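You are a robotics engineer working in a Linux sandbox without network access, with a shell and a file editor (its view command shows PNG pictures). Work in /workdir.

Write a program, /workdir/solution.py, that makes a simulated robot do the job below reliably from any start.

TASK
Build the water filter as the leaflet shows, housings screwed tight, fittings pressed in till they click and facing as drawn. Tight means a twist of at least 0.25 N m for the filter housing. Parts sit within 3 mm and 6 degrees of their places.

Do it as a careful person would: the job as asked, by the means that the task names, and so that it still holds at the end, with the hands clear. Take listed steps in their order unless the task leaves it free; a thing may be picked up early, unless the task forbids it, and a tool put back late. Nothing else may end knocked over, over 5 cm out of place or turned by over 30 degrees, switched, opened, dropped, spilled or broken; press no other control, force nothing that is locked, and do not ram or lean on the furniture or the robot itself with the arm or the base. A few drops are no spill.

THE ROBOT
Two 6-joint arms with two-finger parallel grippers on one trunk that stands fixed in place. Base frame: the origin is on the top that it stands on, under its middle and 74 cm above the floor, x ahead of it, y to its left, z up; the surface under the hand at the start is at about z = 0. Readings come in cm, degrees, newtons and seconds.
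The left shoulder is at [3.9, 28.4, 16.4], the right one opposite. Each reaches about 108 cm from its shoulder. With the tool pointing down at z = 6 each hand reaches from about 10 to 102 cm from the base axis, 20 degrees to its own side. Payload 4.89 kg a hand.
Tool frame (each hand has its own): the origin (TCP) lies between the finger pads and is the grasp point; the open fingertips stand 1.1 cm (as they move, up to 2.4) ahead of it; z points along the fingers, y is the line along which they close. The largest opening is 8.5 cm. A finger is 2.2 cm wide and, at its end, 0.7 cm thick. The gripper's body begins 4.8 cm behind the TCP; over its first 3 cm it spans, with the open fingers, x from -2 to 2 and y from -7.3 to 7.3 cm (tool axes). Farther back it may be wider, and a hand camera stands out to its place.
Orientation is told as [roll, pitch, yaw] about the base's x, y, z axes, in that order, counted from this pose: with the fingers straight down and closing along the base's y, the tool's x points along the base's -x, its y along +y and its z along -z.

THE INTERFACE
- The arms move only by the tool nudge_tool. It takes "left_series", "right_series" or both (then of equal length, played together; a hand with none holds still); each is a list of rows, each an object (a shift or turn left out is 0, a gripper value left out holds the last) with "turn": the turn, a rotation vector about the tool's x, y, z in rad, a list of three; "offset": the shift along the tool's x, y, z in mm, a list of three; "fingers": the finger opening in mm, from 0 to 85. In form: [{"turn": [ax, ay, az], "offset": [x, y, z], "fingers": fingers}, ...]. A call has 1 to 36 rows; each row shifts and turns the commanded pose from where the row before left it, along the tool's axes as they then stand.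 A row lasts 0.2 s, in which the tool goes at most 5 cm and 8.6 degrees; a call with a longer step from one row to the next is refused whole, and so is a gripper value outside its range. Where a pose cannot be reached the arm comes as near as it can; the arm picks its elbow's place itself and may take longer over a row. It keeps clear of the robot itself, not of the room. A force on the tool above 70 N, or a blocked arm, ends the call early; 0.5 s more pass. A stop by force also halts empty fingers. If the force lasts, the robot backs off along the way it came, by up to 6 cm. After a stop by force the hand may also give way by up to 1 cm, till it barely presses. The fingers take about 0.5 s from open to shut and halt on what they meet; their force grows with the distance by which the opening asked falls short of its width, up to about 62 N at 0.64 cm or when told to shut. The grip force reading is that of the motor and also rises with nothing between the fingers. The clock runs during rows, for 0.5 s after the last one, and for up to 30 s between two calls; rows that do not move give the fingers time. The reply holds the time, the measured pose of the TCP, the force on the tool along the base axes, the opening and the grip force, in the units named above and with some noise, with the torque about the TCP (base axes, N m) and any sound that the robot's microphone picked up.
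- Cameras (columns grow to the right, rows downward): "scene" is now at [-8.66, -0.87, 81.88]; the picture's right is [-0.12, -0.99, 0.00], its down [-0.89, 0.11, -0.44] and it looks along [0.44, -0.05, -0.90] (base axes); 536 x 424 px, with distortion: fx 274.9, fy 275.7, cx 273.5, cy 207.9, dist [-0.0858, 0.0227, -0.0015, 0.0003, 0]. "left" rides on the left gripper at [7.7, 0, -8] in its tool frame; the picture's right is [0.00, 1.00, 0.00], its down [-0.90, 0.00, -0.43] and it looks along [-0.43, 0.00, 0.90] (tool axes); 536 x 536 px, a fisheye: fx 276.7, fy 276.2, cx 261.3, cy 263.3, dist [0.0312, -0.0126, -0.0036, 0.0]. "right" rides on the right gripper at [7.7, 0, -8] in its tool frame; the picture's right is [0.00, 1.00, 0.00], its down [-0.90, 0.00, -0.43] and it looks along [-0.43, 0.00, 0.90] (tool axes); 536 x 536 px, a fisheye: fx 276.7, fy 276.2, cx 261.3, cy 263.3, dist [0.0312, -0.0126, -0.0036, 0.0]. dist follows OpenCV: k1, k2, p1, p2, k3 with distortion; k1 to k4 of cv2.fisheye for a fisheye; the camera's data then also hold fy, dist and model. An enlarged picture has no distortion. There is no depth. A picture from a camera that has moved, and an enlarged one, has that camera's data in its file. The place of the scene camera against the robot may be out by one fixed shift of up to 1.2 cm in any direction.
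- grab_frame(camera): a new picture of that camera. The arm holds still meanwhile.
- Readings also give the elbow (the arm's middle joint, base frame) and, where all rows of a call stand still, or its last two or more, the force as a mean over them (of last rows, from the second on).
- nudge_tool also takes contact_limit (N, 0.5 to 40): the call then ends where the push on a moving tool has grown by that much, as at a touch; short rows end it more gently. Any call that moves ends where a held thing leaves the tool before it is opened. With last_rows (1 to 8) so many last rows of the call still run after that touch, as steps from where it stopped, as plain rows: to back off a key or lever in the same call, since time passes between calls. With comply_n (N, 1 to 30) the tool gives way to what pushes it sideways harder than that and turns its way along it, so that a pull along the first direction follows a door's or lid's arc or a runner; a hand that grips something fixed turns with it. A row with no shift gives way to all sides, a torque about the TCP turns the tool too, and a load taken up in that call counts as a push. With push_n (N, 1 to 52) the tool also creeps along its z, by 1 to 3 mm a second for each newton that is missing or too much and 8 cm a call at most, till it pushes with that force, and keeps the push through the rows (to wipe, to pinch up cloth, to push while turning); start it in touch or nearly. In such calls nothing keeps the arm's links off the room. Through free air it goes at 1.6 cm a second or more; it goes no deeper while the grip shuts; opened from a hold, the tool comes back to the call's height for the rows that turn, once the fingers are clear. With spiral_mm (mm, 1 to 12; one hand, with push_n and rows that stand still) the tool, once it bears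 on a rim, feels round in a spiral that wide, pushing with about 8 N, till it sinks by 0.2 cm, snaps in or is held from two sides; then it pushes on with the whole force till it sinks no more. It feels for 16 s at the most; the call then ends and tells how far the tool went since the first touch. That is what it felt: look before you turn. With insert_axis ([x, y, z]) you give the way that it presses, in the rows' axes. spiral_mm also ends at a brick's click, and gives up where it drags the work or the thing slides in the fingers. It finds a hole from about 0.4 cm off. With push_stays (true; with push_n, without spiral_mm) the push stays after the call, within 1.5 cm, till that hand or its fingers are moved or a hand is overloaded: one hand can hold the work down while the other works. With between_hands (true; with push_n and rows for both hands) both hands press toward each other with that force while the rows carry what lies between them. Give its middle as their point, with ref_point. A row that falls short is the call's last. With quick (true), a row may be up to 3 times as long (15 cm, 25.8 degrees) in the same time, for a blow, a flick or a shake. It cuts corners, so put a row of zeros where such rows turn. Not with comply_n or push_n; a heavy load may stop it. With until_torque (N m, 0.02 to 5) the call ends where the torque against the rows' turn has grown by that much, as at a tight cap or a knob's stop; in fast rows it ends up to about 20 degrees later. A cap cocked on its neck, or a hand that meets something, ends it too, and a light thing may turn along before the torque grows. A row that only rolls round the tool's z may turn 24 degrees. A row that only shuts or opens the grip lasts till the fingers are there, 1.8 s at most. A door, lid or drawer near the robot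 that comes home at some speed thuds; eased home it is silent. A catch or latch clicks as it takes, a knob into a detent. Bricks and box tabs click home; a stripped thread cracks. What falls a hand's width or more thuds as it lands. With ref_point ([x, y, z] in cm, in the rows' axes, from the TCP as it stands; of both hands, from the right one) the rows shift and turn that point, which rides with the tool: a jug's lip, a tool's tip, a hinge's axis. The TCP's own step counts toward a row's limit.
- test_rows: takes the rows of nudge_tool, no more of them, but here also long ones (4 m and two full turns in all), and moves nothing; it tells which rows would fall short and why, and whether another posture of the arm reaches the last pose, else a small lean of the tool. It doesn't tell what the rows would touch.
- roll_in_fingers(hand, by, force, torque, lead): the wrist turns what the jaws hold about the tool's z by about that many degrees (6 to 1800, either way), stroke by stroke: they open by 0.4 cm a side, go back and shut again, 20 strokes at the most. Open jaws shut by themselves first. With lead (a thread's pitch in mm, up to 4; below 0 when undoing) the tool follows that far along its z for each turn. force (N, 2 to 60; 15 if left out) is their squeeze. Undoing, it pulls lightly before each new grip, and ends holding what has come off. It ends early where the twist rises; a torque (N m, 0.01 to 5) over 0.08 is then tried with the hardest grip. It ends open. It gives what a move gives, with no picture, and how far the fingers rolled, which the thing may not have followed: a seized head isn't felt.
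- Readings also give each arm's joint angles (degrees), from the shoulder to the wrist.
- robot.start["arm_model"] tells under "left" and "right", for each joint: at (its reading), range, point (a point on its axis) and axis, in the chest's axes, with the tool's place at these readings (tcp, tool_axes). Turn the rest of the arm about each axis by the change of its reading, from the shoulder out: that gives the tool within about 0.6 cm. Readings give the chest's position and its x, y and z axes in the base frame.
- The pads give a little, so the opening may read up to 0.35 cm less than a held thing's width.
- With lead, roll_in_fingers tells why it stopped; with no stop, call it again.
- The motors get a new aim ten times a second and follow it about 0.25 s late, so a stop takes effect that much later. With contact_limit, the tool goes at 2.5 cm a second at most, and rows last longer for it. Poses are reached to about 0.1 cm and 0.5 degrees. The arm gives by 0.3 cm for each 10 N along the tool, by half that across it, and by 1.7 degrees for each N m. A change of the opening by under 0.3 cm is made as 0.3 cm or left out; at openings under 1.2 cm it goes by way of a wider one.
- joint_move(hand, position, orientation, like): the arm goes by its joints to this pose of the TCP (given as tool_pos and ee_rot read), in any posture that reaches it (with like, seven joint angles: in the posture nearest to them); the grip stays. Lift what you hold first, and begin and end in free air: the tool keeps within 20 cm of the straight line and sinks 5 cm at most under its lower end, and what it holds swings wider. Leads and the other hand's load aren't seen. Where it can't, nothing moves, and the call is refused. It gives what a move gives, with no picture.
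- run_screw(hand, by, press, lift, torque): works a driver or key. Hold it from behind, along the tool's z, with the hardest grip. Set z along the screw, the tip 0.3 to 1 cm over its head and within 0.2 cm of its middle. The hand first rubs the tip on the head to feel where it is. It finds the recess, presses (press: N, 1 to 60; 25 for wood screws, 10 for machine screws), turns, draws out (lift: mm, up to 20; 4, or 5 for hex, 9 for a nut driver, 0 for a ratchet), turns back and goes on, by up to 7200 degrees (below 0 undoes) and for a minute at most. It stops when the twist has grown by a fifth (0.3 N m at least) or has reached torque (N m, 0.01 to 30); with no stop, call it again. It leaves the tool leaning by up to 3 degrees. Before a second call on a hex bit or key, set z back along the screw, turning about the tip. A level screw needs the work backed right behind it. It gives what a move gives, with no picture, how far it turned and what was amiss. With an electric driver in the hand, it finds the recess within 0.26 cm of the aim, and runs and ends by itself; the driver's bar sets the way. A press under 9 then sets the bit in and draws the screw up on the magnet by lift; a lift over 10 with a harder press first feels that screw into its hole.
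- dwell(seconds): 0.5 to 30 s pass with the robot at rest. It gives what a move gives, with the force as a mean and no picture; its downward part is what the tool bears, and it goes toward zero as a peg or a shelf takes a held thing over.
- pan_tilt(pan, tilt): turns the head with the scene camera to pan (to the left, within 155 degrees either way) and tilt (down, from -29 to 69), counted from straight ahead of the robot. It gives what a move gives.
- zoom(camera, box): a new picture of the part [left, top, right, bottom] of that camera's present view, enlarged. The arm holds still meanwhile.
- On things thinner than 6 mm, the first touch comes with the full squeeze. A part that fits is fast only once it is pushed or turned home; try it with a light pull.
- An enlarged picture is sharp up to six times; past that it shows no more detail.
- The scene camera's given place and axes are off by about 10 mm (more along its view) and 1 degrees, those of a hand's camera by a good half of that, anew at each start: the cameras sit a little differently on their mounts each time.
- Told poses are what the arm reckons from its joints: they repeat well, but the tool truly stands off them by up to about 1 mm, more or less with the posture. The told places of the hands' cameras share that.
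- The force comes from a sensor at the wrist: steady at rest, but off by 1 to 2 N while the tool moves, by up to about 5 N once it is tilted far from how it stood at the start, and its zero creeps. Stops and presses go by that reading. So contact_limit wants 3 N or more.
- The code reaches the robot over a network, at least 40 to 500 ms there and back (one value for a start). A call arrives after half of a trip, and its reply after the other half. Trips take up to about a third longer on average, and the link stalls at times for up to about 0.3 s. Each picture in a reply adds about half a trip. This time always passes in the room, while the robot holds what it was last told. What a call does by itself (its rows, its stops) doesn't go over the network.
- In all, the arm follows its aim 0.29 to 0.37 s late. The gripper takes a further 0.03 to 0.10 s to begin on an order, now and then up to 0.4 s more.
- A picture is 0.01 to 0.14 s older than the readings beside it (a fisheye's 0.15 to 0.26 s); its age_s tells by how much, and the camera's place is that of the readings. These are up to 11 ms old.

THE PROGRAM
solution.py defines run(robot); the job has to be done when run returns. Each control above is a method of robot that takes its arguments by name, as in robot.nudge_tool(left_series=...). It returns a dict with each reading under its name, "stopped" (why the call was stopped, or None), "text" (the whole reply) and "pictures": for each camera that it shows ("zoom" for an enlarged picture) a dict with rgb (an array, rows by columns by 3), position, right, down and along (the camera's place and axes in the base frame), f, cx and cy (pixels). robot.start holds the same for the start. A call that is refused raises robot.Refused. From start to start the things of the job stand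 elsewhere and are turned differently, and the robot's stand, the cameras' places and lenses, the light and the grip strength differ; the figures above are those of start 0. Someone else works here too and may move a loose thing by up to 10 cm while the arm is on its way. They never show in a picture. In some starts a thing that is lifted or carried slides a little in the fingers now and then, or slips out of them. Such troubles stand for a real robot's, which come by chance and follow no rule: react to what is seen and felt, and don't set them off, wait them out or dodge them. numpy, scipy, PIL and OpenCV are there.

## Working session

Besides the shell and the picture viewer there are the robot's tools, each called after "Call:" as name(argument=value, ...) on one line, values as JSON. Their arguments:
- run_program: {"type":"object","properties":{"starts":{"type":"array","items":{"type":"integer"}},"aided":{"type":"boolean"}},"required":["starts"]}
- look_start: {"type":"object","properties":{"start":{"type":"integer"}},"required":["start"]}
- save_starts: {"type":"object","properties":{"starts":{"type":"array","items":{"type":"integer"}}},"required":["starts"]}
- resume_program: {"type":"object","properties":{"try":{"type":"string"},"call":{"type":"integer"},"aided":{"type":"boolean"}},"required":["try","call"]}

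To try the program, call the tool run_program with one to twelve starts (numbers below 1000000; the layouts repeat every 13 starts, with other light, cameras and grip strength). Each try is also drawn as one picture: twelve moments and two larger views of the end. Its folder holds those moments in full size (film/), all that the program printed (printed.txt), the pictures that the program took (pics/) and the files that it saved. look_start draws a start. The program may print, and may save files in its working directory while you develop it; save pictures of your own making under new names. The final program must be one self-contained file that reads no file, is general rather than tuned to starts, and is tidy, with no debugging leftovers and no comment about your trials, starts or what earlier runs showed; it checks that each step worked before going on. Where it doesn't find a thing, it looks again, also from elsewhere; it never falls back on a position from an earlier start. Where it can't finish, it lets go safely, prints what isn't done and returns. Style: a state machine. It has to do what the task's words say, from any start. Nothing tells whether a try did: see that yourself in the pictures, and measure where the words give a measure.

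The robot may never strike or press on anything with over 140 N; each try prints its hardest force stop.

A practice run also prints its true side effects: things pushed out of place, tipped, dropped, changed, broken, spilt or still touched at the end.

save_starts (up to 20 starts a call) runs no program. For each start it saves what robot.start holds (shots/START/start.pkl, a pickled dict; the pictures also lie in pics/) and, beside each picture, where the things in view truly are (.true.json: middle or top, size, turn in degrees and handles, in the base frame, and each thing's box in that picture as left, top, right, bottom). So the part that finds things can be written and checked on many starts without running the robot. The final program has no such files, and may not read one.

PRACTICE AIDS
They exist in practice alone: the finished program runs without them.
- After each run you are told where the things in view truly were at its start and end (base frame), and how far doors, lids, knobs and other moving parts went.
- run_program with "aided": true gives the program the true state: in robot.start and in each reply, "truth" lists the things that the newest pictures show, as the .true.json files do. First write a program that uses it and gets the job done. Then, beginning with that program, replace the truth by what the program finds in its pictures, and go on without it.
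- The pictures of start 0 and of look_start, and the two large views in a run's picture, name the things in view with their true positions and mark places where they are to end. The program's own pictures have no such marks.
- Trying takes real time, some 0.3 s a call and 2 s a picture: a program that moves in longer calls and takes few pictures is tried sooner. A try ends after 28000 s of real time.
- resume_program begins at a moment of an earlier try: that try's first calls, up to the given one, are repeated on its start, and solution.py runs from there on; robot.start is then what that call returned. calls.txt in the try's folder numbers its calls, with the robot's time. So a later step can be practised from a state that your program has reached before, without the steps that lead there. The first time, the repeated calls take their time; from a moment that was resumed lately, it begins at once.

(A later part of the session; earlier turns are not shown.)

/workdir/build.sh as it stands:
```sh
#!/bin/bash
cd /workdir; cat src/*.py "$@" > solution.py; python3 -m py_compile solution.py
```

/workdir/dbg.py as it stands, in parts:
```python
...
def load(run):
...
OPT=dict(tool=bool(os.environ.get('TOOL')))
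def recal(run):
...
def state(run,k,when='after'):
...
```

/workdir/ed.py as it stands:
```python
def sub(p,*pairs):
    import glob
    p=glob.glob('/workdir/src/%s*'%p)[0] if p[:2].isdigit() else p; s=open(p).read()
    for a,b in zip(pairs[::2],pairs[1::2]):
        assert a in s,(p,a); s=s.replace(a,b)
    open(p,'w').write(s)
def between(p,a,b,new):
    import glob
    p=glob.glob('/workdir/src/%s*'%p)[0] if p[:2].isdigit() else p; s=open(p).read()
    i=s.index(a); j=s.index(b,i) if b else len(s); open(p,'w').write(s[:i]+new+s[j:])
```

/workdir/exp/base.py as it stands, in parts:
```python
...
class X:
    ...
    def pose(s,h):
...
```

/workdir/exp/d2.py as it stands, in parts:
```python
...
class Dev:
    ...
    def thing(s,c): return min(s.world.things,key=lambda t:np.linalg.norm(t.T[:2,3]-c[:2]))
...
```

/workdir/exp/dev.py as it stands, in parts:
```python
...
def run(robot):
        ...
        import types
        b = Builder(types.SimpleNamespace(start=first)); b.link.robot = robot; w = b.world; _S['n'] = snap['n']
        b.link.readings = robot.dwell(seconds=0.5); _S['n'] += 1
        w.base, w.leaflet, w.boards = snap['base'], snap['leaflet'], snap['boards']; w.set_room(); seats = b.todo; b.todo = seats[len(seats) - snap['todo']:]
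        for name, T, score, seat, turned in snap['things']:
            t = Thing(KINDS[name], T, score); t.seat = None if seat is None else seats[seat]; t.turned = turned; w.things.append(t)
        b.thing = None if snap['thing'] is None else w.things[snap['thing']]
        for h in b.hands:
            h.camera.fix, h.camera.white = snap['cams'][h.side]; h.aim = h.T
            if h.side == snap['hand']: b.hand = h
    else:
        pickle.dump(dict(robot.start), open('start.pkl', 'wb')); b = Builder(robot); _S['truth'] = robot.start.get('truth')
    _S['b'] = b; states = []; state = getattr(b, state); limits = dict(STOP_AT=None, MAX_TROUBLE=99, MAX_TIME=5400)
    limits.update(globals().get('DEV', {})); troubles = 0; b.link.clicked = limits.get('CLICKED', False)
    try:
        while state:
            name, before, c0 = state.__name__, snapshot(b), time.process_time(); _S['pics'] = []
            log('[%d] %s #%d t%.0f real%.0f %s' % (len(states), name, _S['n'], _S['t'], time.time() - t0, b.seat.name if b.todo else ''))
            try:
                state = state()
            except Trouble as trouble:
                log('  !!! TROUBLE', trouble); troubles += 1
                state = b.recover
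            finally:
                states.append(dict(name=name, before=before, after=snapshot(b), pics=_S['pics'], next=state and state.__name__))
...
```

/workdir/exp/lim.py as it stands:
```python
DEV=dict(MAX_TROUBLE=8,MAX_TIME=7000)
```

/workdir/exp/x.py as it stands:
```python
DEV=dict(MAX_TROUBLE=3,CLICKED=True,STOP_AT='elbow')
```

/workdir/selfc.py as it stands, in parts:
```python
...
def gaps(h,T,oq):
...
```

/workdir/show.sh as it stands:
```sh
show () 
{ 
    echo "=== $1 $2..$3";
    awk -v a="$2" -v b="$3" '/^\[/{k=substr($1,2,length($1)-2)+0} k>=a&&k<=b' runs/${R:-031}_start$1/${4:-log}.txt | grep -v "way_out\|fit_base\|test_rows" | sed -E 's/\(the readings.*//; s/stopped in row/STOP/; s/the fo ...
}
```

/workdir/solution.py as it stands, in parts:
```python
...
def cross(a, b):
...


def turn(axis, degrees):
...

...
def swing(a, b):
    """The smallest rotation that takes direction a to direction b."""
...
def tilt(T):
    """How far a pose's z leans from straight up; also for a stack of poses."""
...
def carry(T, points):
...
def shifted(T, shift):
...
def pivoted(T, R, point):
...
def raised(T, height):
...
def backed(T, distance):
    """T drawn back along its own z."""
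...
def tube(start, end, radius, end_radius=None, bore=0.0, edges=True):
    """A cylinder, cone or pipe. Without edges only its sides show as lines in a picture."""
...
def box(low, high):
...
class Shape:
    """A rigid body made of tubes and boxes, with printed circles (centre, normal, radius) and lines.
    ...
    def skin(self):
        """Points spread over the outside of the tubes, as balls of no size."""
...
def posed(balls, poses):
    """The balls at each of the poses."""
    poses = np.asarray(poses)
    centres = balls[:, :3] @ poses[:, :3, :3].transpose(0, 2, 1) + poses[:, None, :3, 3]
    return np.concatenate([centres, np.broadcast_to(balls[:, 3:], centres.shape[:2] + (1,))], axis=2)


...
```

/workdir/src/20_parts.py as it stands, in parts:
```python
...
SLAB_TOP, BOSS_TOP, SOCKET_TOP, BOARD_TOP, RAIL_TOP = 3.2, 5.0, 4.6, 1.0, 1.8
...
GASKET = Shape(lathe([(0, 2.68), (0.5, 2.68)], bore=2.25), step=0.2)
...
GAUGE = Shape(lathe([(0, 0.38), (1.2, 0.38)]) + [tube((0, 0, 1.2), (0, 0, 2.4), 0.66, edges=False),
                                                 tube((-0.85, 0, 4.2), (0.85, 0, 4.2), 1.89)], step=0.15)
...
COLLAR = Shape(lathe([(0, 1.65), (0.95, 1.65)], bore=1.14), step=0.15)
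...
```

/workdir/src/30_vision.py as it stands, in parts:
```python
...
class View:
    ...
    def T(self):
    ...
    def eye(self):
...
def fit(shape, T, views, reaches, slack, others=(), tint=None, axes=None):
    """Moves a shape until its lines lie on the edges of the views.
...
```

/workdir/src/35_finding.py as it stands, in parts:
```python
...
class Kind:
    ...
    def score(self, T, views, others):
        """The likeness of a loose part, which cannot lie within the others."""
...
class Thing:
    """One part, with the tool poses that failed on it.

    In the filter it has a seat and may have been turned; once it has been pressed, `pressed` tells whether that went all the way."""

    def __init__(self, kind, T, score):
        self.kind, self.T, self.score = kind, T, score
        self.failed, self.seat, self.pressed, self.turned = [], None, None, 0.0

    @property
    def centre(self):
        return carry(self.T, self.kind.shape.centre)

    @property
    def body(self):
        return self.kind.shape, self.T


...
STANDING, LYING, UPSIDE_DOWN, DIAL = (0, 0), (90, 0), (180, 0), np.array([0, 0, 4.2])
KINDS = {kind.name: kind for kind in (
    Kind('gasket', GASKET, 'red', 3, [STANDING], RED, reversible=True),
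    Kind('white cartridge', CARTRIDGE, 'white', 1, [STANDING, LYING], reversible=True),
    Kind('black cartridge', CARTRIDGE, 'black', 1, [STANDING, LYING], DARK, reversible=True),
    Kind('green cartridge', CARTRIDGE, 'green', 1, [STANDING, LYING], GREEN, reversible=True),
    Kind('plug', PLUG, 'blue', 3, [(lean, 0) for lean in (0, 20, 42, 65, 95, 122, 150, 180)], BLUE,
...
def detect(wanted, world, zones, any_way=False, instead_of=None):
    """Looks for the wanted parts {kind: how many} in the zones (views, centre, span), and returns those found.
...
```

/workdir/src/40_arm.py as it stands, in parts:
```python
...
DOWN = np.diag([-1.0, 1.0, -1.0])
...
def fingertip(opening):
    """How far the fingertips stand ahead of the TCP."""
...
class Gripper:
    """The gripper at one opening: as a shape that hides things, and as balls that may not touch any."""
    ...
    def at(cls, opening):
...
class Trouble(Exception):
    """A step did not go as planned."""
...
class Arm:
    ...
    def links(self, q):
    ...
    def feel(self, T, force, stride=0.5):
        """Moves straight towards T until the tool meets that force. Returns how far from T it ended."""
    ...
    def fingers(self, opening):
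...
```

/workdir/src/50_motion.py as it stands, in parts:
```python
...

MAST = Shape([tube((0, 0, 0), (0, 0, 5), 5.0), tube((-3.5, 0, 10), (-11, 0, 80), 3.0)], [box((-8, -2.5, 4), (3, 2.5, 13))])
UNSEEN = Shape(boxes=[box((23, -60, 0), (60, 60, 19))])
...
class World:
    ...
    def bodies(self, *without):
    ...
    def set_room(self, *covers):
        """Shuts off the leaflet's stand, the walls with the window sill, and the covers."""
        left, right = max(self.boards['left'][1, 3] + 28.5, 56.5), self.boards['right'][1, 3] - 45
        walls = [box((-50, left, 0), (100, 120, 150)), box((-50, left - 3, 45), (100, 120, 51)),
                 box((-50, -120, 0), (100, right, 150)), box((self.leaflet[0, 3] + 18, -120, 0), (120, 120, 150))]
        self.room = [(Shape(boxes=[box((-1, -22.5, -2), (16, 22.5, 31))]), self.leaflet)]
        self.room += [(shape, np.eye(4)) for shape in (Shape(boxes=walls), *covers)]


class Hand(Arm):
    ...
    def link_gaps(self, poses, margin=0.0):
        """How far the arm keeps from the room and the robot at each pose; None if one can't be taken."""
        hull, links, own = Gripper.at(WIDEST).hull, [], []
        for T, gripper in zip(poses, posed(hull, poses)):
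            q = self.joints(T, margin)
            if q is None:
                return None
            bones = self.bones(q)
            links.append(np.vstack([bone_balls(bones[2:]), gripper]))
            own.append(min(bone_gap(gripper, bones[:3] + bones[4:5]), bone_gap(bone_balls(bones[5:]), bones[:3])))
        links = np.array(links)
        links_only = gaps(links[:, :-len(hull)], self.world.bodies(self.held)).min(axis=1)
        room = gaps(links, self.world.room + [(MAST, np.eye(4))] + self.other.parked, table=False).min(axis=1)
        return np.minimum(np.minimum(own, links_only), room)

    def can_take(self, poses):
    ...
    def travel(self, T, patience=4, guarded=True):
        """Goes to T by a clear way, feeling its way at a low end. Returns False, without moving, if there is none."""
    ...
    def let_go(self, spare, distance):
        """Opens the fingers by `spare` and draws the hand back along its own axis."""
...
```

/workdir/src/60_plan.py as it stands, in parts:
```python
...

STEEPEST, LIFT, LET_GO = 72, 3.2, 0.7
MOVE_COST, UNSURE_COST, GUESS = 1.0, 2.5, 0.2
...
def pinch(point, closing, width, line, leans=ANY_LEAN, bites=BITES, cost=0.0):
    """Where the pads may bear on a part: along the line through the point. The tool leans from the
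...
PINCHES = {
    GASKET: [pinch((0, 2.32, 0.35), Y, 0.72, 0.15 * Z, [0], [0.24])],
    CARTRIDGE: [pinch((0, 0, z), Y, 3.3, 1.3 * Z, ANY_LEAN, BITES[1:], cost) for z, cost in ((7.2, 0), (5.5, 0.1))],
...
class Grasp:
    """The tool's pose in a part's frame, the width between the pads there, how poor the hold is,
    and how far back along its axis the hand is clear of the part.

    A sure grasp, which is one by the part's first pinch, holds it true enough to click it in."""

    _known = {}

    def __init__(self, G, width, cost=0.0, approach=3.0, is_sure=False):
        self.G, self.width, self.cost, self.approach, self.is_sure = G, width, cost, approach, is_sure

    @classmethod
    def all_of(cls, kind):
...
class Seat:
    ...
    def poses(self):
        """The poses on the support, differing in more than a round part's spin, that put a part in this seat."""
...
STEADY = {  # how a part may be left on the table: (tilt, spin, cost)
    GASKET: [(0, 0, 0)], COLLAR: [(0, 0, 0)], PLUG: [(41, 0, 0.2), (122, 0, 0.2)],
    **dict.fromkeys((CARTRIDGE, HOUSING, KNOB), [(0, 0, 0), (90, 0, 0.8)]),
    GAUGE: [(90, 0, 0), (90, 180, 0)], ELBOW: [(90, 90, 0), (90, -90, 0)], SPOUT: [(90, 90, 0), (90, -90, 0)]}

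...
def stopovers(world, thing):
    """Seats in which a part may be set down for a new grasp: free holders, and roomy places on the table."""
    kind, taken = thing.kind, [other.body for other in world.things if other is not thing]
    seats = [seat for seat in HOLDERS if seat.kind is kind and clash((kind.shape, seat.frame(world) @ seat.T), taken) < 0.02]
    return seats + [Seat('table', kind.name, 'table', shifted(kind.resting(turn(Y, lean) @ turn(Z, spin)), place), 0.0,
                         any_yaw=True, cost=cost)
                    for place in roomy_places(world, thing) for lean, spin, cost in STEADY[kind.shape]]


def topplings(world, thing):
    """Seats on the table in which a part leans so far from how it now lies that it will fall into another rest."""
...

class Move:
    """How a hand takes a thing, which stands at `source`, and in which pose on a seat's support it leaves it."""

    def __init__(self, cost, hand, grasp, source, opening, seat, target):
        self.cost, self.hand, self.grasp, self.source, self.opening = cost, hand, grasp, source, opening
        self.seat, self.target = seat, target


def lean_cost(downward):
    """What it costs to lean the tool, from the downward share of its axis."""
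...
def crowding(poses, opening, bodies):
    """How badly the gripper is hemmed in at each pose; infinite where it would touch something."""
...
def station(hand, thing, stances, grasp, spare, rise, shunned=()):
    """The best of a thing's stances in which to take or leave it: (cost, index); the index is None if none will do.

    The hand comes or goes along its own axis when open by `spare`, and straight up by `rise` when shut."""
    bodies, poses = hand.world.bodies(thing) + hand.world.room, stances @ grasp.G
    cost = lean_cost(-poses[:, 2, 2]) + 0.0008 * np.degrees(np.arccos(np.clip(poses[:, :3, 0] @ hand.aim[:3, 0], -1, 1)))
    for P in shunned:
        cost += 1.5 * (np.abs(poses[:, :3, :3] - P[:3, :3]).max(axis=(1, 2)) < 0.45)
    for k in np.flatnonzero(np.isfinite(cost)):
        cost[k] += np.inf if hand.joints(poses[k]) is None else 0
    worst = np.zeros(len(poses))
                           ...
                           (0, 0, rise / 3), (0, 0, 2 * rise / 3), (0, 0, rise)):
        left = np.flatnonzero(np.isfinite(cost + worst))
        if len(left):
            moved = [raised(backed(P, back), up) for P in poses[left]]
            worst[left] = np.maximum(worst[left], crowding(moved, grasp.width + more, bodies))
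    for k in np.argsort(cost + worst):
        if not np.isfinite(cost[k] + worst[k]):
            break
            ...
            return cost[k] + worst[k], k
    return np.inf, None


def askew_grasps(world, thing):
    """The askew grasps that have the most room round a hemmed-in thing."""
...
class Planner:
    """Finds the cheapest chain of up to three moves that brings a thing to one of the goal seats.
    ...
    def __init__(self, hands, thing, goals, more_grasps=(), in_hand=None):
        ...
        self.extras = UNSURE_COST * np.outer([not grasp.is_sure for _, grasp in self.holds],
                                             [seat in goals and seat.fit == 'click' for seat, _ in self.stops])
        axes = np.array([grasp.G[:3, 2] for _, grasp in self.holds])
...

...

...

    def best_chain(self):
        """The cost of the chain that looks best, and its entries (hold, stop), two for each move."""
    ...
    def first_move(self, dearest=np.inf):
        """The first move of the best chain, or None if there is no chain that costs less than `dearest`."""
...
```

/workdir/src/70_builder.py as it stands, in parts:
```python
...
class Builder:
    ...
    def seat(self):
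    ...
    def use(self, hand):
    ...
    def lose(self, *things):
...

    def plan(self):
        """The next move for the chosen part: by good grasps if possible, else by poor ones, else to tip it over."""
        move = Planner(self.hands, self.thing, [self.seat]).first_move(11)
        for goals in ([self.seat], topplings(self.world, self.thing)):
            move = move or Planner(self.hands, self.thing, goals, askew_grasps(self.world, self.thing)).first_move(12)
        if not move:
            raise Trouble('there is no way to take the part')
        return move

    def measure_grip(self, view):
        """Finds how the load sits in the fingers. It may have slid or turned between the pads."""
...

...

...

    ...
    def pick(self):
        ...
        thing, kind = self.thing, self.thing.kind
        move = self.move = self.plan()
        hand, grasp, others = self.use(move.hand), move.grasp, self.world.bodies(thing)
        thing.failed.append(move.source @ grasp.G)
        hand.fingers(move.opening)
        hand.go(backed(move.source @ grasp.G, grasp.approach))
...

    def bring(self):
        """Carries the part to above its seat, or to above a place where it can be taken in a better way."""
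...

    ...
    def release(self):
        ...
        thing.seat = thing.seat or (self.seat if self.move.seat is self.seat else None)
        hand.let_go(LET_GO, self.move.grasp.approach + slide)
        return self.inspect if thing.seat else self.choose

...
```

View /workdir/v/a.png

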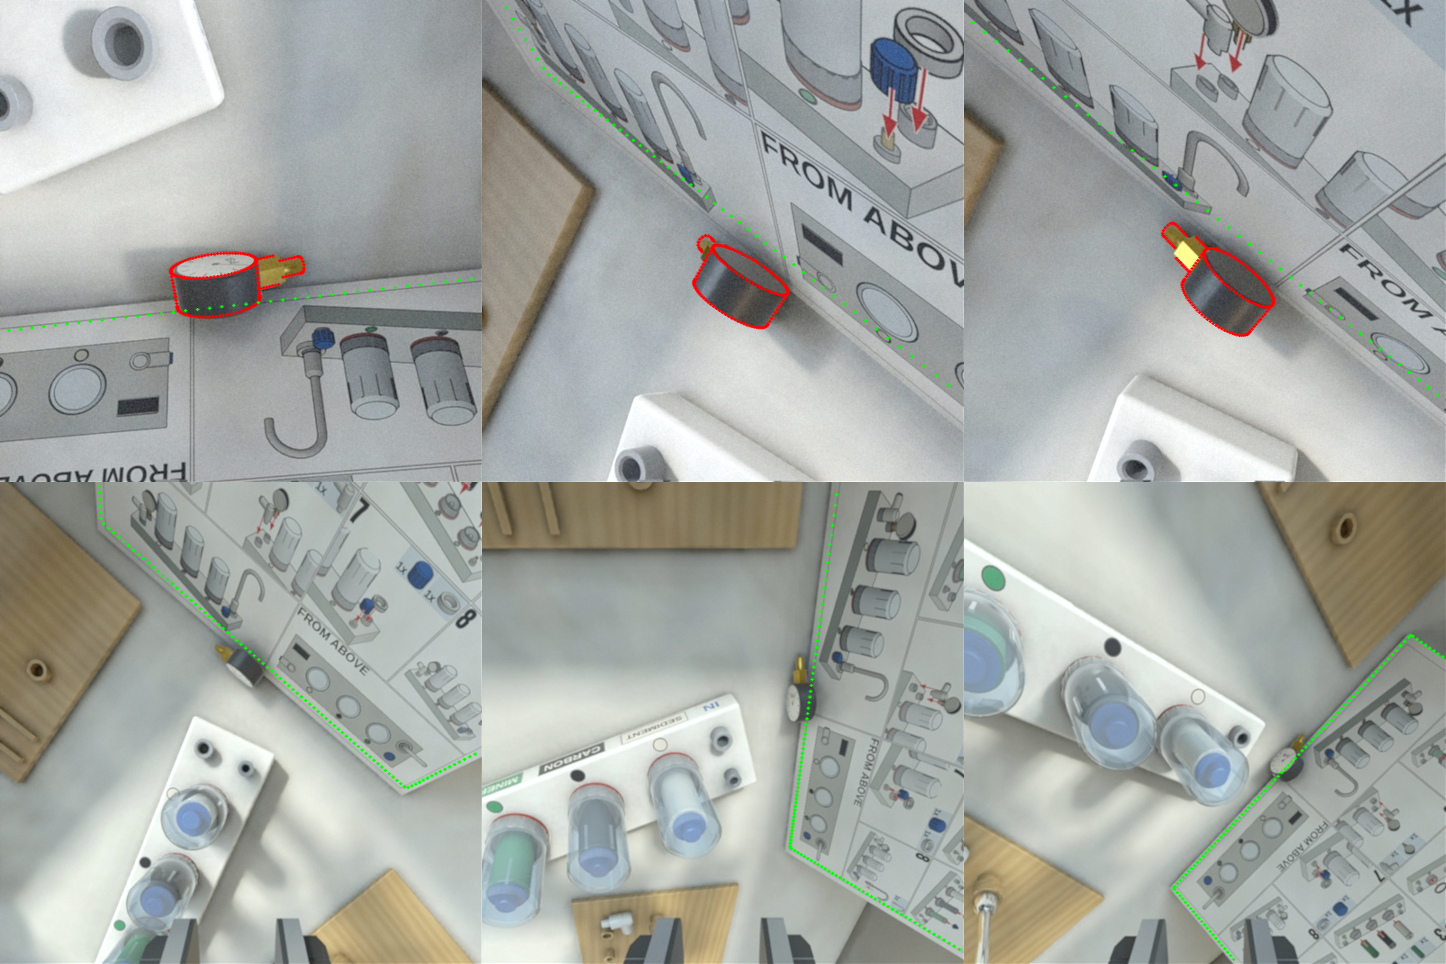

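```bash
cd /workdir; cp -r src cache/src_033b; python3 - <<'E'
from ed import *
sub('50',"""        links_only = gaps(links[:, :-len(hull)], self.world.bodies(self.held)).min(axis=1)
        room = gaps(links, self.world.room + [(MAST, np.eye(4))] + self.other.parked, table=False).min(axis=1)
        return np.minimum(np.minimum(own, links_only), room)
""","""        room = gaps(links[:, :-len(hull)], self.world.bodies(self.held) + self.world.room).min(axis=1)
        return np.min([own, room, gaps(links, self.other.parked, table=False).min(axis=1)], axis=0)
""",
"""Shuts off the leaflet's stand, the walls with the window sill, and the covers.""","""Shuts off the leaflet's stand, the walls with the window sill, the robot's mast, and the covers.""",
"(Shape(boxes=walls), *covers)","(Shape(boxes=walls), MAST, *covers)",
"MAST = Shape([tube((0, 0, 0), (0, 0, 5), 5.0), tube((-3.5, 0, 10), (-11, 0, 80), 3.0)], [box((-8, -2.5, 4), (3, 2.5, 13))])",
"MAST = Shape([tube((0, 0, 0), (0, 0, 5.3), 5.3), tube((-3.5, 0, 10), (-11, 0, 80), 3.5)], [box((-8, -3, 4), (3.5, 3, 13.5))])",
"How far the arm keeps from the room and the robot at each pose","How far the arm keeps from the things, the room and the robot at each pose")
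sub('60',"    GASKET: [pinch((0, 2.32, 0.35), Y, 0.72, 0.15 * Z, [0], [0.24])],",
"""    GASKET: [pinch((0, 2.32, 0.35), Y, 0.72, 0.15 * Z, [0], [0.24]),
             pinch((0, 2.32, 0.25), Y, 0.72, 0.15 * Z, (-60, -40, -20, 0, 20, 40, 60), (0.35, 0.7), 0.4),
             pinch((2.46, 0, 0.25), Z, 0.5, 0.2 * Y, (-45, 0, 45), (0.35, 0.7), 0.4)],""",
"GASKET: [(0, 0, 0)], COLLAR","GASKET: [(0, 0, 0), (35, 0, 0.3)], COLLAR",
"ELBOW: [(90, 90, 0), (90, -90, 0)]","ELBOW: [(90, 85, 0), (90, -85, 0)]",
"[seat in goals and seat.fit == 'click' for seat, _ in self.stops]","[seat in goals and seat.fit in ('hook', 'click') for seat, _ in self.stops]",
"holds it true enough to click it in.","holds it true enough to hook it on or click it in.")
E
./build.sh exp/dev.py exp/lim.py; cat > t50.py <<'E'
from dbg import *
import time
def show_chain(P):
    cost,chain=P.best_chain()
    for h,s in chain:
        hand,g=P.holds[h]; seat,st=P.stops[s]; idx=P.worked[h,s][0]; T=st[idx]@g.G
        print('   ',hand.side,'w%.2f gc%.2f'%(g.width,g.cost),'hold',h,seat.name if seat else 'src','tilt %.0f'%tilt(st[idx]),T[:3,3].round(2),'lean %.0f'%(180-tilt(T)),'cost %.2f'%P.table[h,s],'spare',P.worked[h,s][1])
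if __name__=='__main__':
  print(len(Grasp.all_of(KINDS['gasket'])))
  for run,k in (('033_start83',155),('033_start87',39),('033_start86',175),('033_start86',168),('033_start85',35)):
    b,V=state(run,k); t0=time.time()
    P=Planner(b.hands,b.thing,[b.seat]); m=P.first_move(11); print(run,k,m and m.cost,len(P.worked),'%.1fs'%(time.time()-t0))
    if m: show_chain(P)
    else:
        try: m=b.plan(); print('fallback',m.cost,m.seat.name,m.grasp.width,m.grasp.cost)
        except Trouble as e: print(e)
E
python3 t50.py; cat ov.py | head -20
```

```text
38
033_start83 155 None 132 0.9s
fallback 3.5684704362299344 table 6.1899999999999995 1.69
033_start87 39 2.703901181034949 5 0.1s
    left w0.72 gc0.00 hold 0 src tilt 42 [9.41 7.34 4.52] lean 42 cost 1.51 spare 1.6
    left w0.72 gc0.00 hold 0 gasket at the green dot tilt 0 [34.34 -9.82  5.76] lean 0 cost 0.19 spare 0.7
033_start86 175 6.212717939377785 674 5.5s
    right w4.08 gc0.20 hold 1792 src tilt 90 [45.12 -4.18  2.86] lean 5 cost 0.17 spare 1.6
    right w4.08 gc0.20 hold 1792 table tilt 90 [46.31 -4.89  2.93] lean 5 cost 0.15 spare 1.6
    right w4.08 gc0.45 hold 1761 table tilt 90 [46.72 -5.58  2.85] lean 38 cost 1.04 spare 1.6
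    right w4.08 gc0.45 hold 1761 holder tilt 0 [ 26.43 -18.54   5.22] lean 52 cost 0.88 spare 1.6
    right w2.00 gc0.17 hold 1267 holder tilt 0 [ 28.35 -19.57   6.32] lean 0 cost 0.06 spare 1.6
    right w2.00 gc0.17 hold 1267 elbow tilt 0 [18.52 -1.71  8.33] lean 0 cost 0.10 spare 0.7
033_start86 168 6.361412840528833 611 5.3s
    right w4.08 gc0.20 hold 1792 src tilt 89 [ 30.08 -17.58   3.9 ] lean 5 cost 0.17 spare 1.6
    right w4.08 gc0.20 hold 1792 table tilt 90 [33.69 18.89  2.93] lean 5 cost 0.11 spare 1.6
    right w4.08 gc0.45 hold 1761 table tilt 90 [33.28 19.58  2.85] lean 38 cost 1.06 spare 1.6
    right w4.08 gc0.45 hold 1761 holder tilt 0 [ 26.43 -18.54   5.22] lean 52 cost 0.92 spare 1.6
    right w2.00 gc0.17 hold 1267 holder tilt 0 [ 28.35 -19.57   6.32] lean 0 cost 0.11 spare 1.6
    right w2.00 gc0.17 hold 1267 elbow tilt 0 [18.52 -1.71  8.33] lean 0 cost 0.17 spare 0.7
033_start85 35 1.3032975230117203 2 0.0s
    left w0.72 gc0.00 hold 0 src tilt 12 [39.74 33.69  4.2 ] lean 12 cost 0.10 spare 1.6
    left w0.72 gc0.00 hold 0 gasket at the green dot tilt 0 [18.39 -2.3   5.75] lean 0 cost 0.20 spare 0.7
# offline helpers: load the program's modules, draw overlays
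import glob,pickle,time,json,os,sys
for _f in sorted(glob.glob('/workdir/src/*.py')): exec(compile(open(_f).read(),_f,'exec'))
def draw(view,items,scale=1.5,g=.65,crop=None):
    im=view.rgb[...,::-1]; im=(255*np.clip(im/np.percentile(im,99.7),0,1)**g).astype(np.uint8)
    o=np.zeros(2)
    if crop is not None:
        u=view.project(np.array(crop[0],float)); h=crop[1]/2*view.f/np.linalg.norm(view.eye-crop[0]); scale=crop[2]/2/h; o=u-h
        im=cv2.warpAffine(im,np.array([[scale,0,-o[0]*scale],[0,scale,-o[1]*scale]]),(crop[2],crop[2]),flags=cv2.INTER_CUBIC)
    else:
        im=cv2.warpAffine(im,np.array([[scale,0,0],[0,scale,0.]]),(int(im.shape[1]*scale),int(im.shape[0]*scale)),flags=cv2.INTER_CUBIC)
    for it in items:
        ol=Outline(view,it[0],it[1])
        for u,s in zip(view.project(carry(it[1],ol.points)),ol.side):
            cv2.circle(im,tuple(np.round((u-o)*scale*8).astype(int)),8,(it[2] if len(it)>2 else (0,0,255) if s else (0,255,255)),-1,cv2.LINE_AA,3)
    return im
def sheet(ims,cols,out):
    h=max(i.shape[0] for i in ims); w=max(i.shape[1] for i in ims)
    ims=[np.pad(i,((0,h-i.shape[0]),(0,w-i.shape[1]),(0,0))) for i in ims]
    while len(ims)%cols: ims.append(np.zeros_like(ims[0]))
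```

```bash
cd /workdir; cat > t51.py <<'E'
from dbg import *
b,V=state('033_start83',155); w=b.world; th=b.thing
print(th.centre, carry(th.T,DIAL), gaps(posed(GAUGE.skin(),[th.T]),w.room,table=False).min())
for g in Grasp.all_of(th.kind):
    if g.is_sure:
        T=th.T@g.G; G=Gripper.at(g.width+0.7)
        if 180-tilt(T)<40:
            f=gaps(posed(G.balls,[T]),w.bodies(th))[0];  r=gaps(posed(G.balls,[T]),w.room,table=False)[0]
            print('%.0f'%(180-tilt(T)),f[G.on_pad].min().round(2),f[~G.on_pad].min().round(2),r[G.on_pad].min().round(2),r[~G.on_pad].min().round(2),[h.link_gaps([T]) for h in b.hands])
E
python3 t51.py
```

```text
[53.277  5.215  1.411] [53.383  4.146  1.835] -0.23016207193046212
38 0.81 1.57 -0.65 -0.8 [array([4.]), array([4.])]
38 0.81 1.57 -0.65 -0.8 [array([4.]), array([4.])]
38 1.15 1.91 -0.47 -0.62 [array([4.]), array([4.])]
38 0.47 1.23 -0.82 -0.97 [array([4.]), array([4.])]
38 0.47 1.23 -0.82 -0.97 [array([4.]), array([4.])]
38 1.15 1.91 -0.47 -0.62 [array([4.]), array([4.])]
38 0.42 1.18 -0.86 -1.0 [array([4.]), array([4.])]
38 0.42 1.18 -0.86 -1.0 [array([4.]), array([4.])]
38 0.76 1.52 -0.68 -0.83 [array([4.]), array([4.])]
38 0.08 0.84 -1.03 -1.18 [array([4.]), array([4.])]
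38 0.08 0.84 -1.03 -1.18 [array([4.]), array([4.])]
38 0.76 1.52 -0.68 -0.83 [array([4.]), array([4.])]
18 1.09 1.88 -0.5 -0.64 [array([4.]), array([4.])]
18 1.09 1.88 -0.5 -0.64 [array([4.]), array([4.])]
18 1.26 2.05 -0.42 -0.55 [array([4.]), array([4.])]
18 0.91 1.7 -0.59 -0.72 [array([4.]), array([4.])]
18 0.91 1.7 -0.59 -0.72 [array([4.]), array([4.])]
18 1.26 2.05 -0.42 -0.55 [array([4.]), array([4.])]
18 0.61 1.4 -0.75 -0.89 [array([4.]), array([4.])]
18 0.61 1.4 -0.75 -0.89 [array([4.]), array([4.])]
18 0.79 1.58 -0.66 -0.8 [array([4.]), array([4.])]
18 0.44 1.23 -0.84 -0.97 [array([4.]), array([4.])]
18 0.44 1.23 -0.84 -0.97 [array([4.]), array([4.])]
18 0.79 1.58 -0.66 -0.8 [array([4.]), array([4.])]
2 1.39 2.13 -0.36 -0.52 [array([4.]), array([4.])]
2 1.39 2.13 -0.36 -0.52 [array([4.]), array([4.])]
2 1.37 2.11 -0.37 -0.53 [array([4.]), array([4.])]
2 1.4 2.14 -0.35 -0.51 [array([4.]), array([4.])]
2 1.4 2.14 -0.35 -0.51 [array([4.]), array([4.])]
2 1.37 2.11 -0.37 -0.53 [array([4.]), array([4.])]
2 0.89 1.63 -0.62 -0.78 [array([4.]), array([4.])]
2 0.89 1.63 -0.62 -0.78 [array([4.]), array([4.])]
2 0.87 1.61 -0.63 -0.79 [array([4.]), array([4.])]
2 0.9 1.64 -0.61 -0.77 [array([4.]), array([4.])]
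2 0.9 1.64 -0.61 -0.77 [array([4.]), array([4.])]
2 0.87 1.61 -0.63 -0.79 [array([4.]), array([4.])]
```

```bash
cd /workdir; export R=033; source show.sh; show 83 141 150 log 220 | grep -v "^\[.*choose"; show 83 146 148 detail 230 | grep "#"
```

```text
=== 83 141..150
[141] release #710 t1248 real2048 gauge
      release at [ 30.06 -34.97   1.41] t0.5 y117 height 0.01 
[143] locate #712 t1252 real2050 gauge
      detect ['gauge'] any=(False,)
          gauge 0.72 [ 30.58 -34.74   1.42] t6.8 y116 | true [30.2, -35.1, 4.4] t0 y-153.0 err [0.06 0.19 0.04] (3.7s)
[144] pick #721 t1267 real2065 gauge
      first_move gauge n6 1.24 right w1.70 gcost0.13 lean7 open3.3 -> gauge lean0 
      fit in pick moved [-0.1   0.08 -0.  ] [-0.  -0.   0.5] agree 0.89 vis 0.95 0.80 | true [30.2, -35.1, 4.4] t0 y-153.0 err [-0.03  0.27  0.04]
      measure_grip 0.40 d[-0.18  0.02  0.04] r[ 0.1 -0.8 -0.5] w1.80 at [ 30.57 -34.62   4.6 ] t7.3 y117 | true [30.1, -34.9, 7.6] t0 y-154.0 err [0.13 0.09 0.02] 
[145] bring #731 t1291 real2082 gauge
      first_move gauge n2 1.01 right w1.70 gcost0.00 lean7 open1.7 -> gauge lean1 
      measure_grip 0.41 d[-0.13  0.02  0.04] r[ 0.  -0.1 -0.5] w1.80 at [46.   -2.94 15.23] t0.6 y110 | true [45.9, -3.0, 18.3] t7 y-160.0 err [ 0.13  0.06 -0.02] 
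[146] align #735 t1296 real2091 gauge
      measure_grip 0.64 d[-1.61  0.03  1.17] r[  0.2 -11.3  -0.5] w1.80 at [47.35 -2.51  4.07] t10.5 y110 | true [45.9, -3.1, 8.3] t7 y-160.0 err [ 0.93  0.4  -1.24] 
      refit moved [-0.04  0.13 -0.  ] score 0.31 vis 0.02 
      measure_grip 0.60 d[-1.61  0.05  1.19] r[  0.3 -11.4  -0.4] w1.80 at [46.11 -2.76  5.08] t0.3 y110 | true [45.4, -3.1, 9.5] t18 y-160.0 err [ 0.7   0.34 -1.38] 
      refit moved [0.03 0.01 0.01] score 0.63 vis 0.24 
[147] insert #740 t1307 real2102 gauge
[148] push #741 t1312 real2105 gauge
[149] release #744 t1316 real2115 gauge
      release at [46.23 -2.59  3.42] t0.4 y110 height 0.00 
[150] inspect #746 t1320 real2119 gauge
      follow_base True 0.84 [31.94 -5.55  0.01] t0.0 y-160 | true [32.0, -5.7] y-160.0 
      seen 0.20 [46.18 -2.8   3.41] t0.0 y116 off [-0. -0.  0.] yawerr 5.1 | true [53.3, 5.3, 1.5] t68 y-84.0 err [-7.12 -8.1   4.96]
[146] align #735 t1296 real2091 gauge
   #736 nudge r n2  f -> [46.07, -3.0, 21.5] [0.2, 0.7, 19.9] w1.80 g52 F[0.0, -0.8, -0.6] M[0.11, -0.02, 0.02]  
   #737 nudge r n21 {'contact_limit': 6} f -> [45.95, -3.07, 11.5] [0.2, 0.8, 19.9] w1.80 g52 F[0.0, -0.2, -0.5] M[0.02, -0.01, 0.03]  
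   #738 zoom right [152, 184, 355, 387]
   #739 nudge r n3  f -> [45.99, -2.87, 12.68] [0.1, 11.1, 19.9] w1.80 g52 F[0.3, -0.6, -0.2] M[0.08, 0.04, 0.0]  
   #740 zoom right [158, 200, 345, 386]
[147] insert #740 t1307 real2102 gauge
   #741 nudge r n11 {'contact_limit': 5} f -> [46.0, -2.8, 10.58] [0.1, 11.0, 19.9] w1.80 g52 F[0.3, -0.5, -0.2] M[0.07, 0.0, -0.01]  
[148] push #741 t1312 real2105 gauge
   #742 nudge r n7 {'contact_limit': 25} f -> [46.06, -2.79, 9.73] [0.0, 11.2, 19.9] w1.80 g52 F[-2.3, -2.0, 11.1] M[-0.02, 0.17, 0.02]  
   #743 nudge r n1 {'contact_limit': 40} f -> [46.06, -2.78, 9.73] [0.0, 11.2, 19.9] w1.80 g51 F[-1.9, -1.9, 10.7] M[-0.04, 0.23, 0.02]  
   #744 nudge r n1  f -> [46.09, -2.69, 9.73] [0.0, 11.0, 19.9] w1.80 g52 F[0.4, -0.9, 0.7] M[0.09, 0.01, 0.01]  
```

```bash
cd /workdir; python3 - <<'E'
from ed import *
between('35',"        if tilt(T) < 2 + 4 / self.shape.size:","class Thing:","""        if tilt(T) < 15:
            upright = pivoted(T, swing(T[:3, 2], Z), carry(T, self.shape.centre))
            level = min((0, BOARD_TOP, RAIL_TOP, SLAB_TOP), key=lambda z: abs(z - upright[2, 3]))
            if abs(level - upright[2, 3]) < (0.35 if self.reversible else 0.1):
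                upright = raised(upright, level - upright[2, 3])
            upright = fit(self.shape, upright, views, [0.15, 0.1, 0.05], (0.3, 0.3, 0, 0, 0, 3), others, self.tint)
            if tilt(T) < 2 + 4 / self.shape.size or self.score(upright, views, others) > thing.score - 0.04:
                T = upright
        return Thing(self, T, thing.score)


""")
E
cat > t52.py <<'E'
from dbg import *
for tool in (False,True):
    OPT['tool']=tool
    b,V=state('033_start83',143,'before'); th=b.thing
    r=detect({th.kind:1},b.world,[(V,th.centre,2)],False,th)[0]; print(r.score,r.T[:3,3].round(2),tilt(r.T), r.kind.score(r.T,V,b.world.bodies(th)))
    b,V=state('033_start85',35,'before'); th=b.thing
    r=detect({th.kind:1},b.world,[(V,th.centre,2)],False,th)[0]; print(r.score,r.T[:3,3].round(2),tilt(r.T))
E
python3 t52.py
```

```text
0.7458916534120992 [ 30.14 -34.98   1.4 ] 2.699869328381916e-06 0.7252150377104913
0.7948818412581906 [37.36 33.57  1.71] 11.996967118757896
0.7996708105871627 [ 30.16 -35.07   1.42] 0.0 0.7902624541880733
0.7878131236477318 [37.41 33.63  1.65] 11.66638123525114
```

```bash
cd /workdir; python3 - <<'E'
from ed import *
sub('60',"class Move:",'''def shoves(world, thing):
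    """Ways to push a hemmed-in thing into the open with shut fingers, the best first: (pose to start from, shift)."""
    skin, bodies = posed(thing.kind.shape.skin(), [thing.T])[0], world.bodies(thing) + world.room
    points, leans = skin[::max(1, len(skin) // 16), :3], [np.eye(3)] + [turn(axis, 25) for axis in (X, Y, -X, -Y)]
    offers = []
    for azimuth in range(0, 360, 30):
        way = turn(Z, azimuth) @ X
        room = [gaps(skin + np.r_[way * far, 0], bodies, table=False).min() for far in (0, 1, SHOVE / 2, SHOVE)]
        if min(room) > min(room[0], 0) - 0.1:
            tips = np.maximum(points - 1.7 * way - 0.4 * Z, (-np.inf, -np.inf, 0.6))
            starts = np.array([backed(pose(tip, turn(Z, azimuth) @ lean @ turn(Z, roll) @ DOWN), fingertip(0))
                               for tip, lean, roll in itertools.product(tips, leans, range(0, 360, 90))])
            off = starts[:, :3, 3] + fingertip(0) * starts[:, :3, 2] - thing.centre
            cost = lean_cost(-starts[:, 2, 2]) + 0.2 * np.linalg.norm(cross(off, way), axis=1) - 0.5 * room[-1]
            for back, far, shunned in ((0, 0, [thing.body]), (4, 0, [thing.body]), (0, SHOVE / 2, []), (0, SHOVE, [])):
                for k in np.array_split(np.flatnonzero(np.isfinite(cost)), 1) * bool(np.isfinite(cost).any()):
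                    cost[k] += 0.5 * crowding([shifted(backed(T, back), far * way) for T in starts[k]], 0, bodies + shunned)
            offers += [(each, T, SHOVE * way) for each, T in zip(cost, starts) if np.isfinite(each)]
    return [offer[1:] for offer in sorted(offers, key=lambda offer: offer[0])]


class Move:''',"STEEPEST, LIFT, LET_GO = 72, 3.2, 0.7","STEEPEST, LIFT, LET_GO, SHOVE = 72, 3.2, 0.7, 6.0")
E
cat > t53.py <<'E'
from dbg import *
for run,k in (('033_start83',155),('033_start87',39),('033_start86',168)):
    b,V=state(run,k); t0=time.time(); S=shoves(b.world,b.thing); print(run,len(S),'%.1fs'%(time.time()-t0),b.thing.centre.round(1))
    for T,s in S[:4]: print('   tip',(T[:3,3]+fingertip(0)*T[:3,2]).round(1),'z',T[:3,2].round(1),'y',T[:3,1].round(1),s.round(1),[h.can_take([T,shifted(T,s)]) for h in b.hands])
E
python3 t53.py
```

```text
033_start83 21 0.2s [53.3  5.2  1.4]
   tip [53.6  0.8  2.1] z [ 0.  0. -1.] y [-0.9 -0.5  0. ] [-3.   5.2  0. ] [np.True_, np.True_]
   tip [53.6  0.8  2.1] z [ 0.  0. -1.] y [0.9 0.5 0. ] [-3.   5.2  0. ] [np.True_, np.True_]
   tip [53.6  0.8  2.1] z [ 0.4  0.2 -0.9] y [0.8 0.5 0.4] [-3.   5.2  0. ] [np.True_, np.True_]
   tip [53.6  0.8  2.1] z [ 0.4  0.2 -0.9] y [-0.8 -0.5 -0.4] [-3.   5.2  0. ] [np.True_, np.True_]
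033_start87 10 0.2s [9.5 5.2 2. ]
   tip [11.7  2.5  3.5] z [ 0.  0. -1.] y [ 0.5 -0.9  0. ] [-3.   5.2  0. ] [np.True_, np.True_]
   tip [10.1  1.1  1.8] z [-0.2  0.4 -0.9] y [ 0.5 -0.8 -0.4] [-3.   5.2  0. ] [np.True_, np.True_]
   tip [11.7  2.5  3.5] z [ 0.  0. -1.] y [-0.5  0.9  0. ] [-3.   5.2  0. ] [np.True_, np.True_]
   tip [10.3  1.3  2.6] z [-0.2  0.4 -0.9] y [ 0.5 -0.8 -0.4] [-3.   5.2  0. ] [np.True_, np.True_]
033_start86 18 0.3s [ 31.  -17.3   1.9]
   tip [ 28.7 -14.2   1.8] z [ 0.2 -0.4 -0.9] y [-0.5  0.8 -0.4] [ 3.  -5.2  0. ] [np.True_, np.True_]
   tip [ 28.7 -14.2   1.8] z [ 0.2 -0.4 -0.9] y [ 0.5 -0.8  0.4] [ 3.  -5.2  0. ] [np.True_, False]
   tip [ 27.5 -17.2   1.8] z [ 0.4  0.2 -0.9] y [0.8 0.5 0.4] [5.2 3.  0. ] [np.False_, False]
   tip [ 27.5 -17.2   1.8] z [ 0.4  0.2 -0.9] y [-0.8 -0.5 -0.4] [5.2 3.  0. ] [False, False]
```

```bash
cd /workdir; python3 - <<'E'
from ed import *
sub('10',"    poses = np.asarray(poses)\n    centres","    poses = np.reshape(poses, (-1, 4, 4))\n    centres")
sub('60',"""                for k in np.array_split(np.flatnonzero(np.isfinite(cost)), 1) * bool(np.isfinite(cost).any()):
                    cost[k] += 0.5 * crowding([shifted(backed(T, back), far * way) for T in starts[k]], 0, bodies + shunned)
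""","""                left = np.isfinite(cost)
                cost[left] += 0.5 * crowding([shifted(backed(T, back), far * way) for T in starts[left]], 0, bodies + shunned)
""","""        left = np.flatnonzero(np.isfinite(cost + worst))
        if len(left):
            moved = [raised(backed(P, back), up) for P in poses[left]]
            worst[left] = np.maximum(worst[left], crowding(moved, grasp.width + more, bodies))
""","""        left = np.isfinite(cost + worst)
        if left.any():
            moved = [raised(backed(P, back), up) for P in poses[left]]
            worst[left] = np.maximum(worst[left], crowding(moved, grasp.width + more, bodies))
""",
'''free holders, and roomy places on the table."""''','''free holders, and roomy places on the table.

    Each stay on the table makes the next one dearer, most of all at the same place."""''',
"any_yaw=True, cost=cost)\n                    for place","any_yaw=True, cost=cost + sum(0.4 + (np.linalg.norm(place - old) < 6) for old in thing.stays))\n                    for place")
sub('35',"""One part, with the tool poses that failed on it.""","""One part, with the tool poses that failed on it and the places where it has been laid on the table.""",
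"self.failed, self.seat, self.pressed, self.turned = [], None, None, 0.0","self.failed, self.stays, self.seat, self.pressed, self.turned = [], [], None, None, 0.0")
between('70','    def plan(self):','    def measure_grip','''    def plan(self):
        """The next move for the chosen part: by good grasps while they get it on, else by poor ones too, else to tip it over."""
        move = len(self.thing.stays) < 2 and Planner(self.hands, self.thing, [self.seat]).first_move(11)
        for goals in ([self.seat], topplings(self.world, self.thing)):
            move = move or Planner(self.hands, self.thing, goals, askew_grasps(self.world, self.thing)).first_move(12)
        return move

''')
sub('70',"""        move = self.move = self.plan()
        hand, grasp""","""        move = self.move = self.plan()
        if not move:
            return self.shove
        hand, grasp""",
'''    def bring(self):''','''    def shove(self):
        """Pushes a loose part that can't be taken as it lies a little way into the open."""
        offers = [] if self.thing.seat else shoves(self.world, self.thing)
        for (start, shift), hand in itertools.product(offers[self.attempts // 2:] or offers, (self.hand, self.hand.other)):
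            if hand.can_take([start, backed(start, 4), shifted(start, shift)]):
                self.use(hand).fingers(0)
                if hand.travel(backed(start, 4)):
                    if hand.feel(start, 5) < 0.5:
                        hand.feel(shifted(start, shift), 6)
                    hand.let_go(0, 4)
                    return self.lose(self.thing)
        raise Trouble('there is no way to take the part')

    def bring(self):''',
"""        hand.let_go(LET_GO, self.move.grasp.approach + slide)
""","""        thing.stays += [thing.centre] if self.move.seat.support == 'table' else []
        hand.let_go(LET_GO, self.move.grasp.approach + slide)
""")
sub('exp/dev.py',"            h.camera.fix, h.camera.white = snap['cams'][h.side]; h.aim = h.T\n","            h.camera.fix, h.camera.white = snap['cams'][h.side]; h.aim = h.T\n            if os.path.exists(folder + '/recal.pkl'): h.camera.fix = pickle.load(open(folder + '/recal.pkl', 'rb'))[h.side]\n",
"    try:\n        while state:","""    if limits.get('SHOVE'):
        real_plan, left = b.plan, [limits['SHOVE']]
        def plan():
            left[0] -= 1
            return None if left[0] >= 0 else real_plan()
        b.plan = plan
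    try:
        while state:""")
E
./build.sh exp/dev.py exp/lim.py; python3 t53.py | head -3; python3 - <<'E'
import pickle
for r,k in (('033_start83',155),('033_start87',39),('033_start86',168)):
    S=pickle.load(open('/workdir/runs/%s/states.pkl'%r,'rb')); print(r,S[k]['name'],S[k]['next'],S[k]['after']['n'])
E
TOOL=1 python3 -c "
from dbg import *
for r in ('033_start83','033_start87','033_start86'): print(recal('runs/'+r)['qleft'])"; sed -n 232,238p runs/033_start87/calls.txt | cut -c1-100
```

```text
033_start83 21 0.3s [53.3  5.2  1.4]
   tip [53.6  0.8  2.1] z [ 0.  0. -1.] y [-0.9 -0.5  0. ] [-3.   5.2  0. ] [np.True_, np.True_]
   tip [53.6  0.8  2.1] z [ 0.  0. -1.] y [0.9 0.5 0. ] [-3.   5.2  0. ] [np.True_, np.True_]
033_start83 locate pick 779
033_start87 locate pick 235
033_start86 locate pick 810
0.7893883788109319
0.8427401864438107
0.7632425841688226
232 386.6 s zoom
233 386.9 s test_rows
234 389.6 s nudge_tool
235 389.7 s zoom
236 401.1 s nudge_tool
237 402.1 s nudge_tool
238 403.9 s nudge_tool
```

```bash
cd /workdir; echo "/workdir/runs/033_start87 39" > resume.txt; echo "DEV=dict(MAX_TROUBLE=3,SHOVE=1,STOP_AT='white cartridge at the white dot')" > exp/x.py; ./build.sh exp/dev.py exp/x.py
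```

```text
(no output)
```

Call:
resume_program(try="033_start87", call=235, aided=true)

```text
start 87: the program ran to its end; ended at 574 s after 88 calls; force stops 1, the hardest at 70 N; side effects: filter gasket is still touched; picture: runs/034_start87/film.png
truly, at the start (base frame, cm): water filter base middle [26.2, -2.7, 2.5], turned -38.0 degrees; red gasket middle [29.2, 36.3, 2.1], turned -90.0 degrees; white filter cartridge middle [47.8, 27.6, 5.3], turned -91.0 degrees; blue cartridge plug middle [39.3, 30.7, 2.2], turned 174.0 degrees; red gasket middle [29.2, 28.5, 2.1], turned -90.0 degrees; black filter cartridge middle [43.1, 19.5, 5.3], turned -101.0 degrees; blue cartridge plug middle [36.8, 25.7, 2.2], turned -21.0 degrees; red gasket middle [29.2, 20.7, 2.1], turned -90.0 degrees; green filter cartridge middle [44.0, 40.2, 5.3], turned -168.0 degrees; blue cartridge plug middle [50.2, 34.5, 1.2], turned -28.0 degrees; spout collar middle [29.2, -43.0, 2.3], turned -90.0 degrees; filter housing middle [43.7, -25.1, 3.7], turned -14.0 degrees; filter housing middle [47.8, -33.4, 3.7], turned -173.0 degrees; filter housing middle [47.6, -44.2, 3.7], turned 29.0 degrees; inlet elbow middle [33.8, -23.0, 1.4], turned 111.0 degrees; pressure gauge middle [41.0, -44.5, 1.9], turned 8.0 degrees
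truly, at the end (base frame, cm): water filter base middle [26.2, -2.7, 2.5], turned -39.0 degrees; red gasket middle [26.3, -2.7, 3.5], turned -84.0 degrees; white filter cartridge middle [47.8, 27.6, 5.3], turned -91.0 degrees; blue cartridge plug middle [39.3, 30.7, 2.2], turned 174.0 degrees; red gasket middle [19.6, 2.5, 3.5], turned -84.0 degrees; black filter cartridge middle [43.1, 19.5, 5.3], turned -101.0 degrees; blue cartridge plug middle [36.8, 25.7, 2.2], turned -21.0 degrees; red gasket middle [0.3, 12.7, 0.3], turned -146.0 degrees; green filter cartridge middle [44.0, 40.2, 5.3], turned -168.0 degrees; blue cartridge plug middle [50.2, 34.5, 1.2], turned -28.0 degrees; spout collar middle [29.2, -43.0, 2.3], turned -90.0 degrees; filter housing middle [43.7, -25.1, 3.7], turned -14.0 degrees; filter housing middle [47.8, -33.4, 3.7], turned -173.0 degrees; filter housing middle [47.6, -44.2, 3.7], turned 29.0 degrees; inlet elbow middle [33.8, -23.0, 1.4], turned 111.0 degrees; pressure gauge middle [41.0, -44.5, 1.9], turned 8.0 degrees
END todo 15 troubles 4 real 170
```

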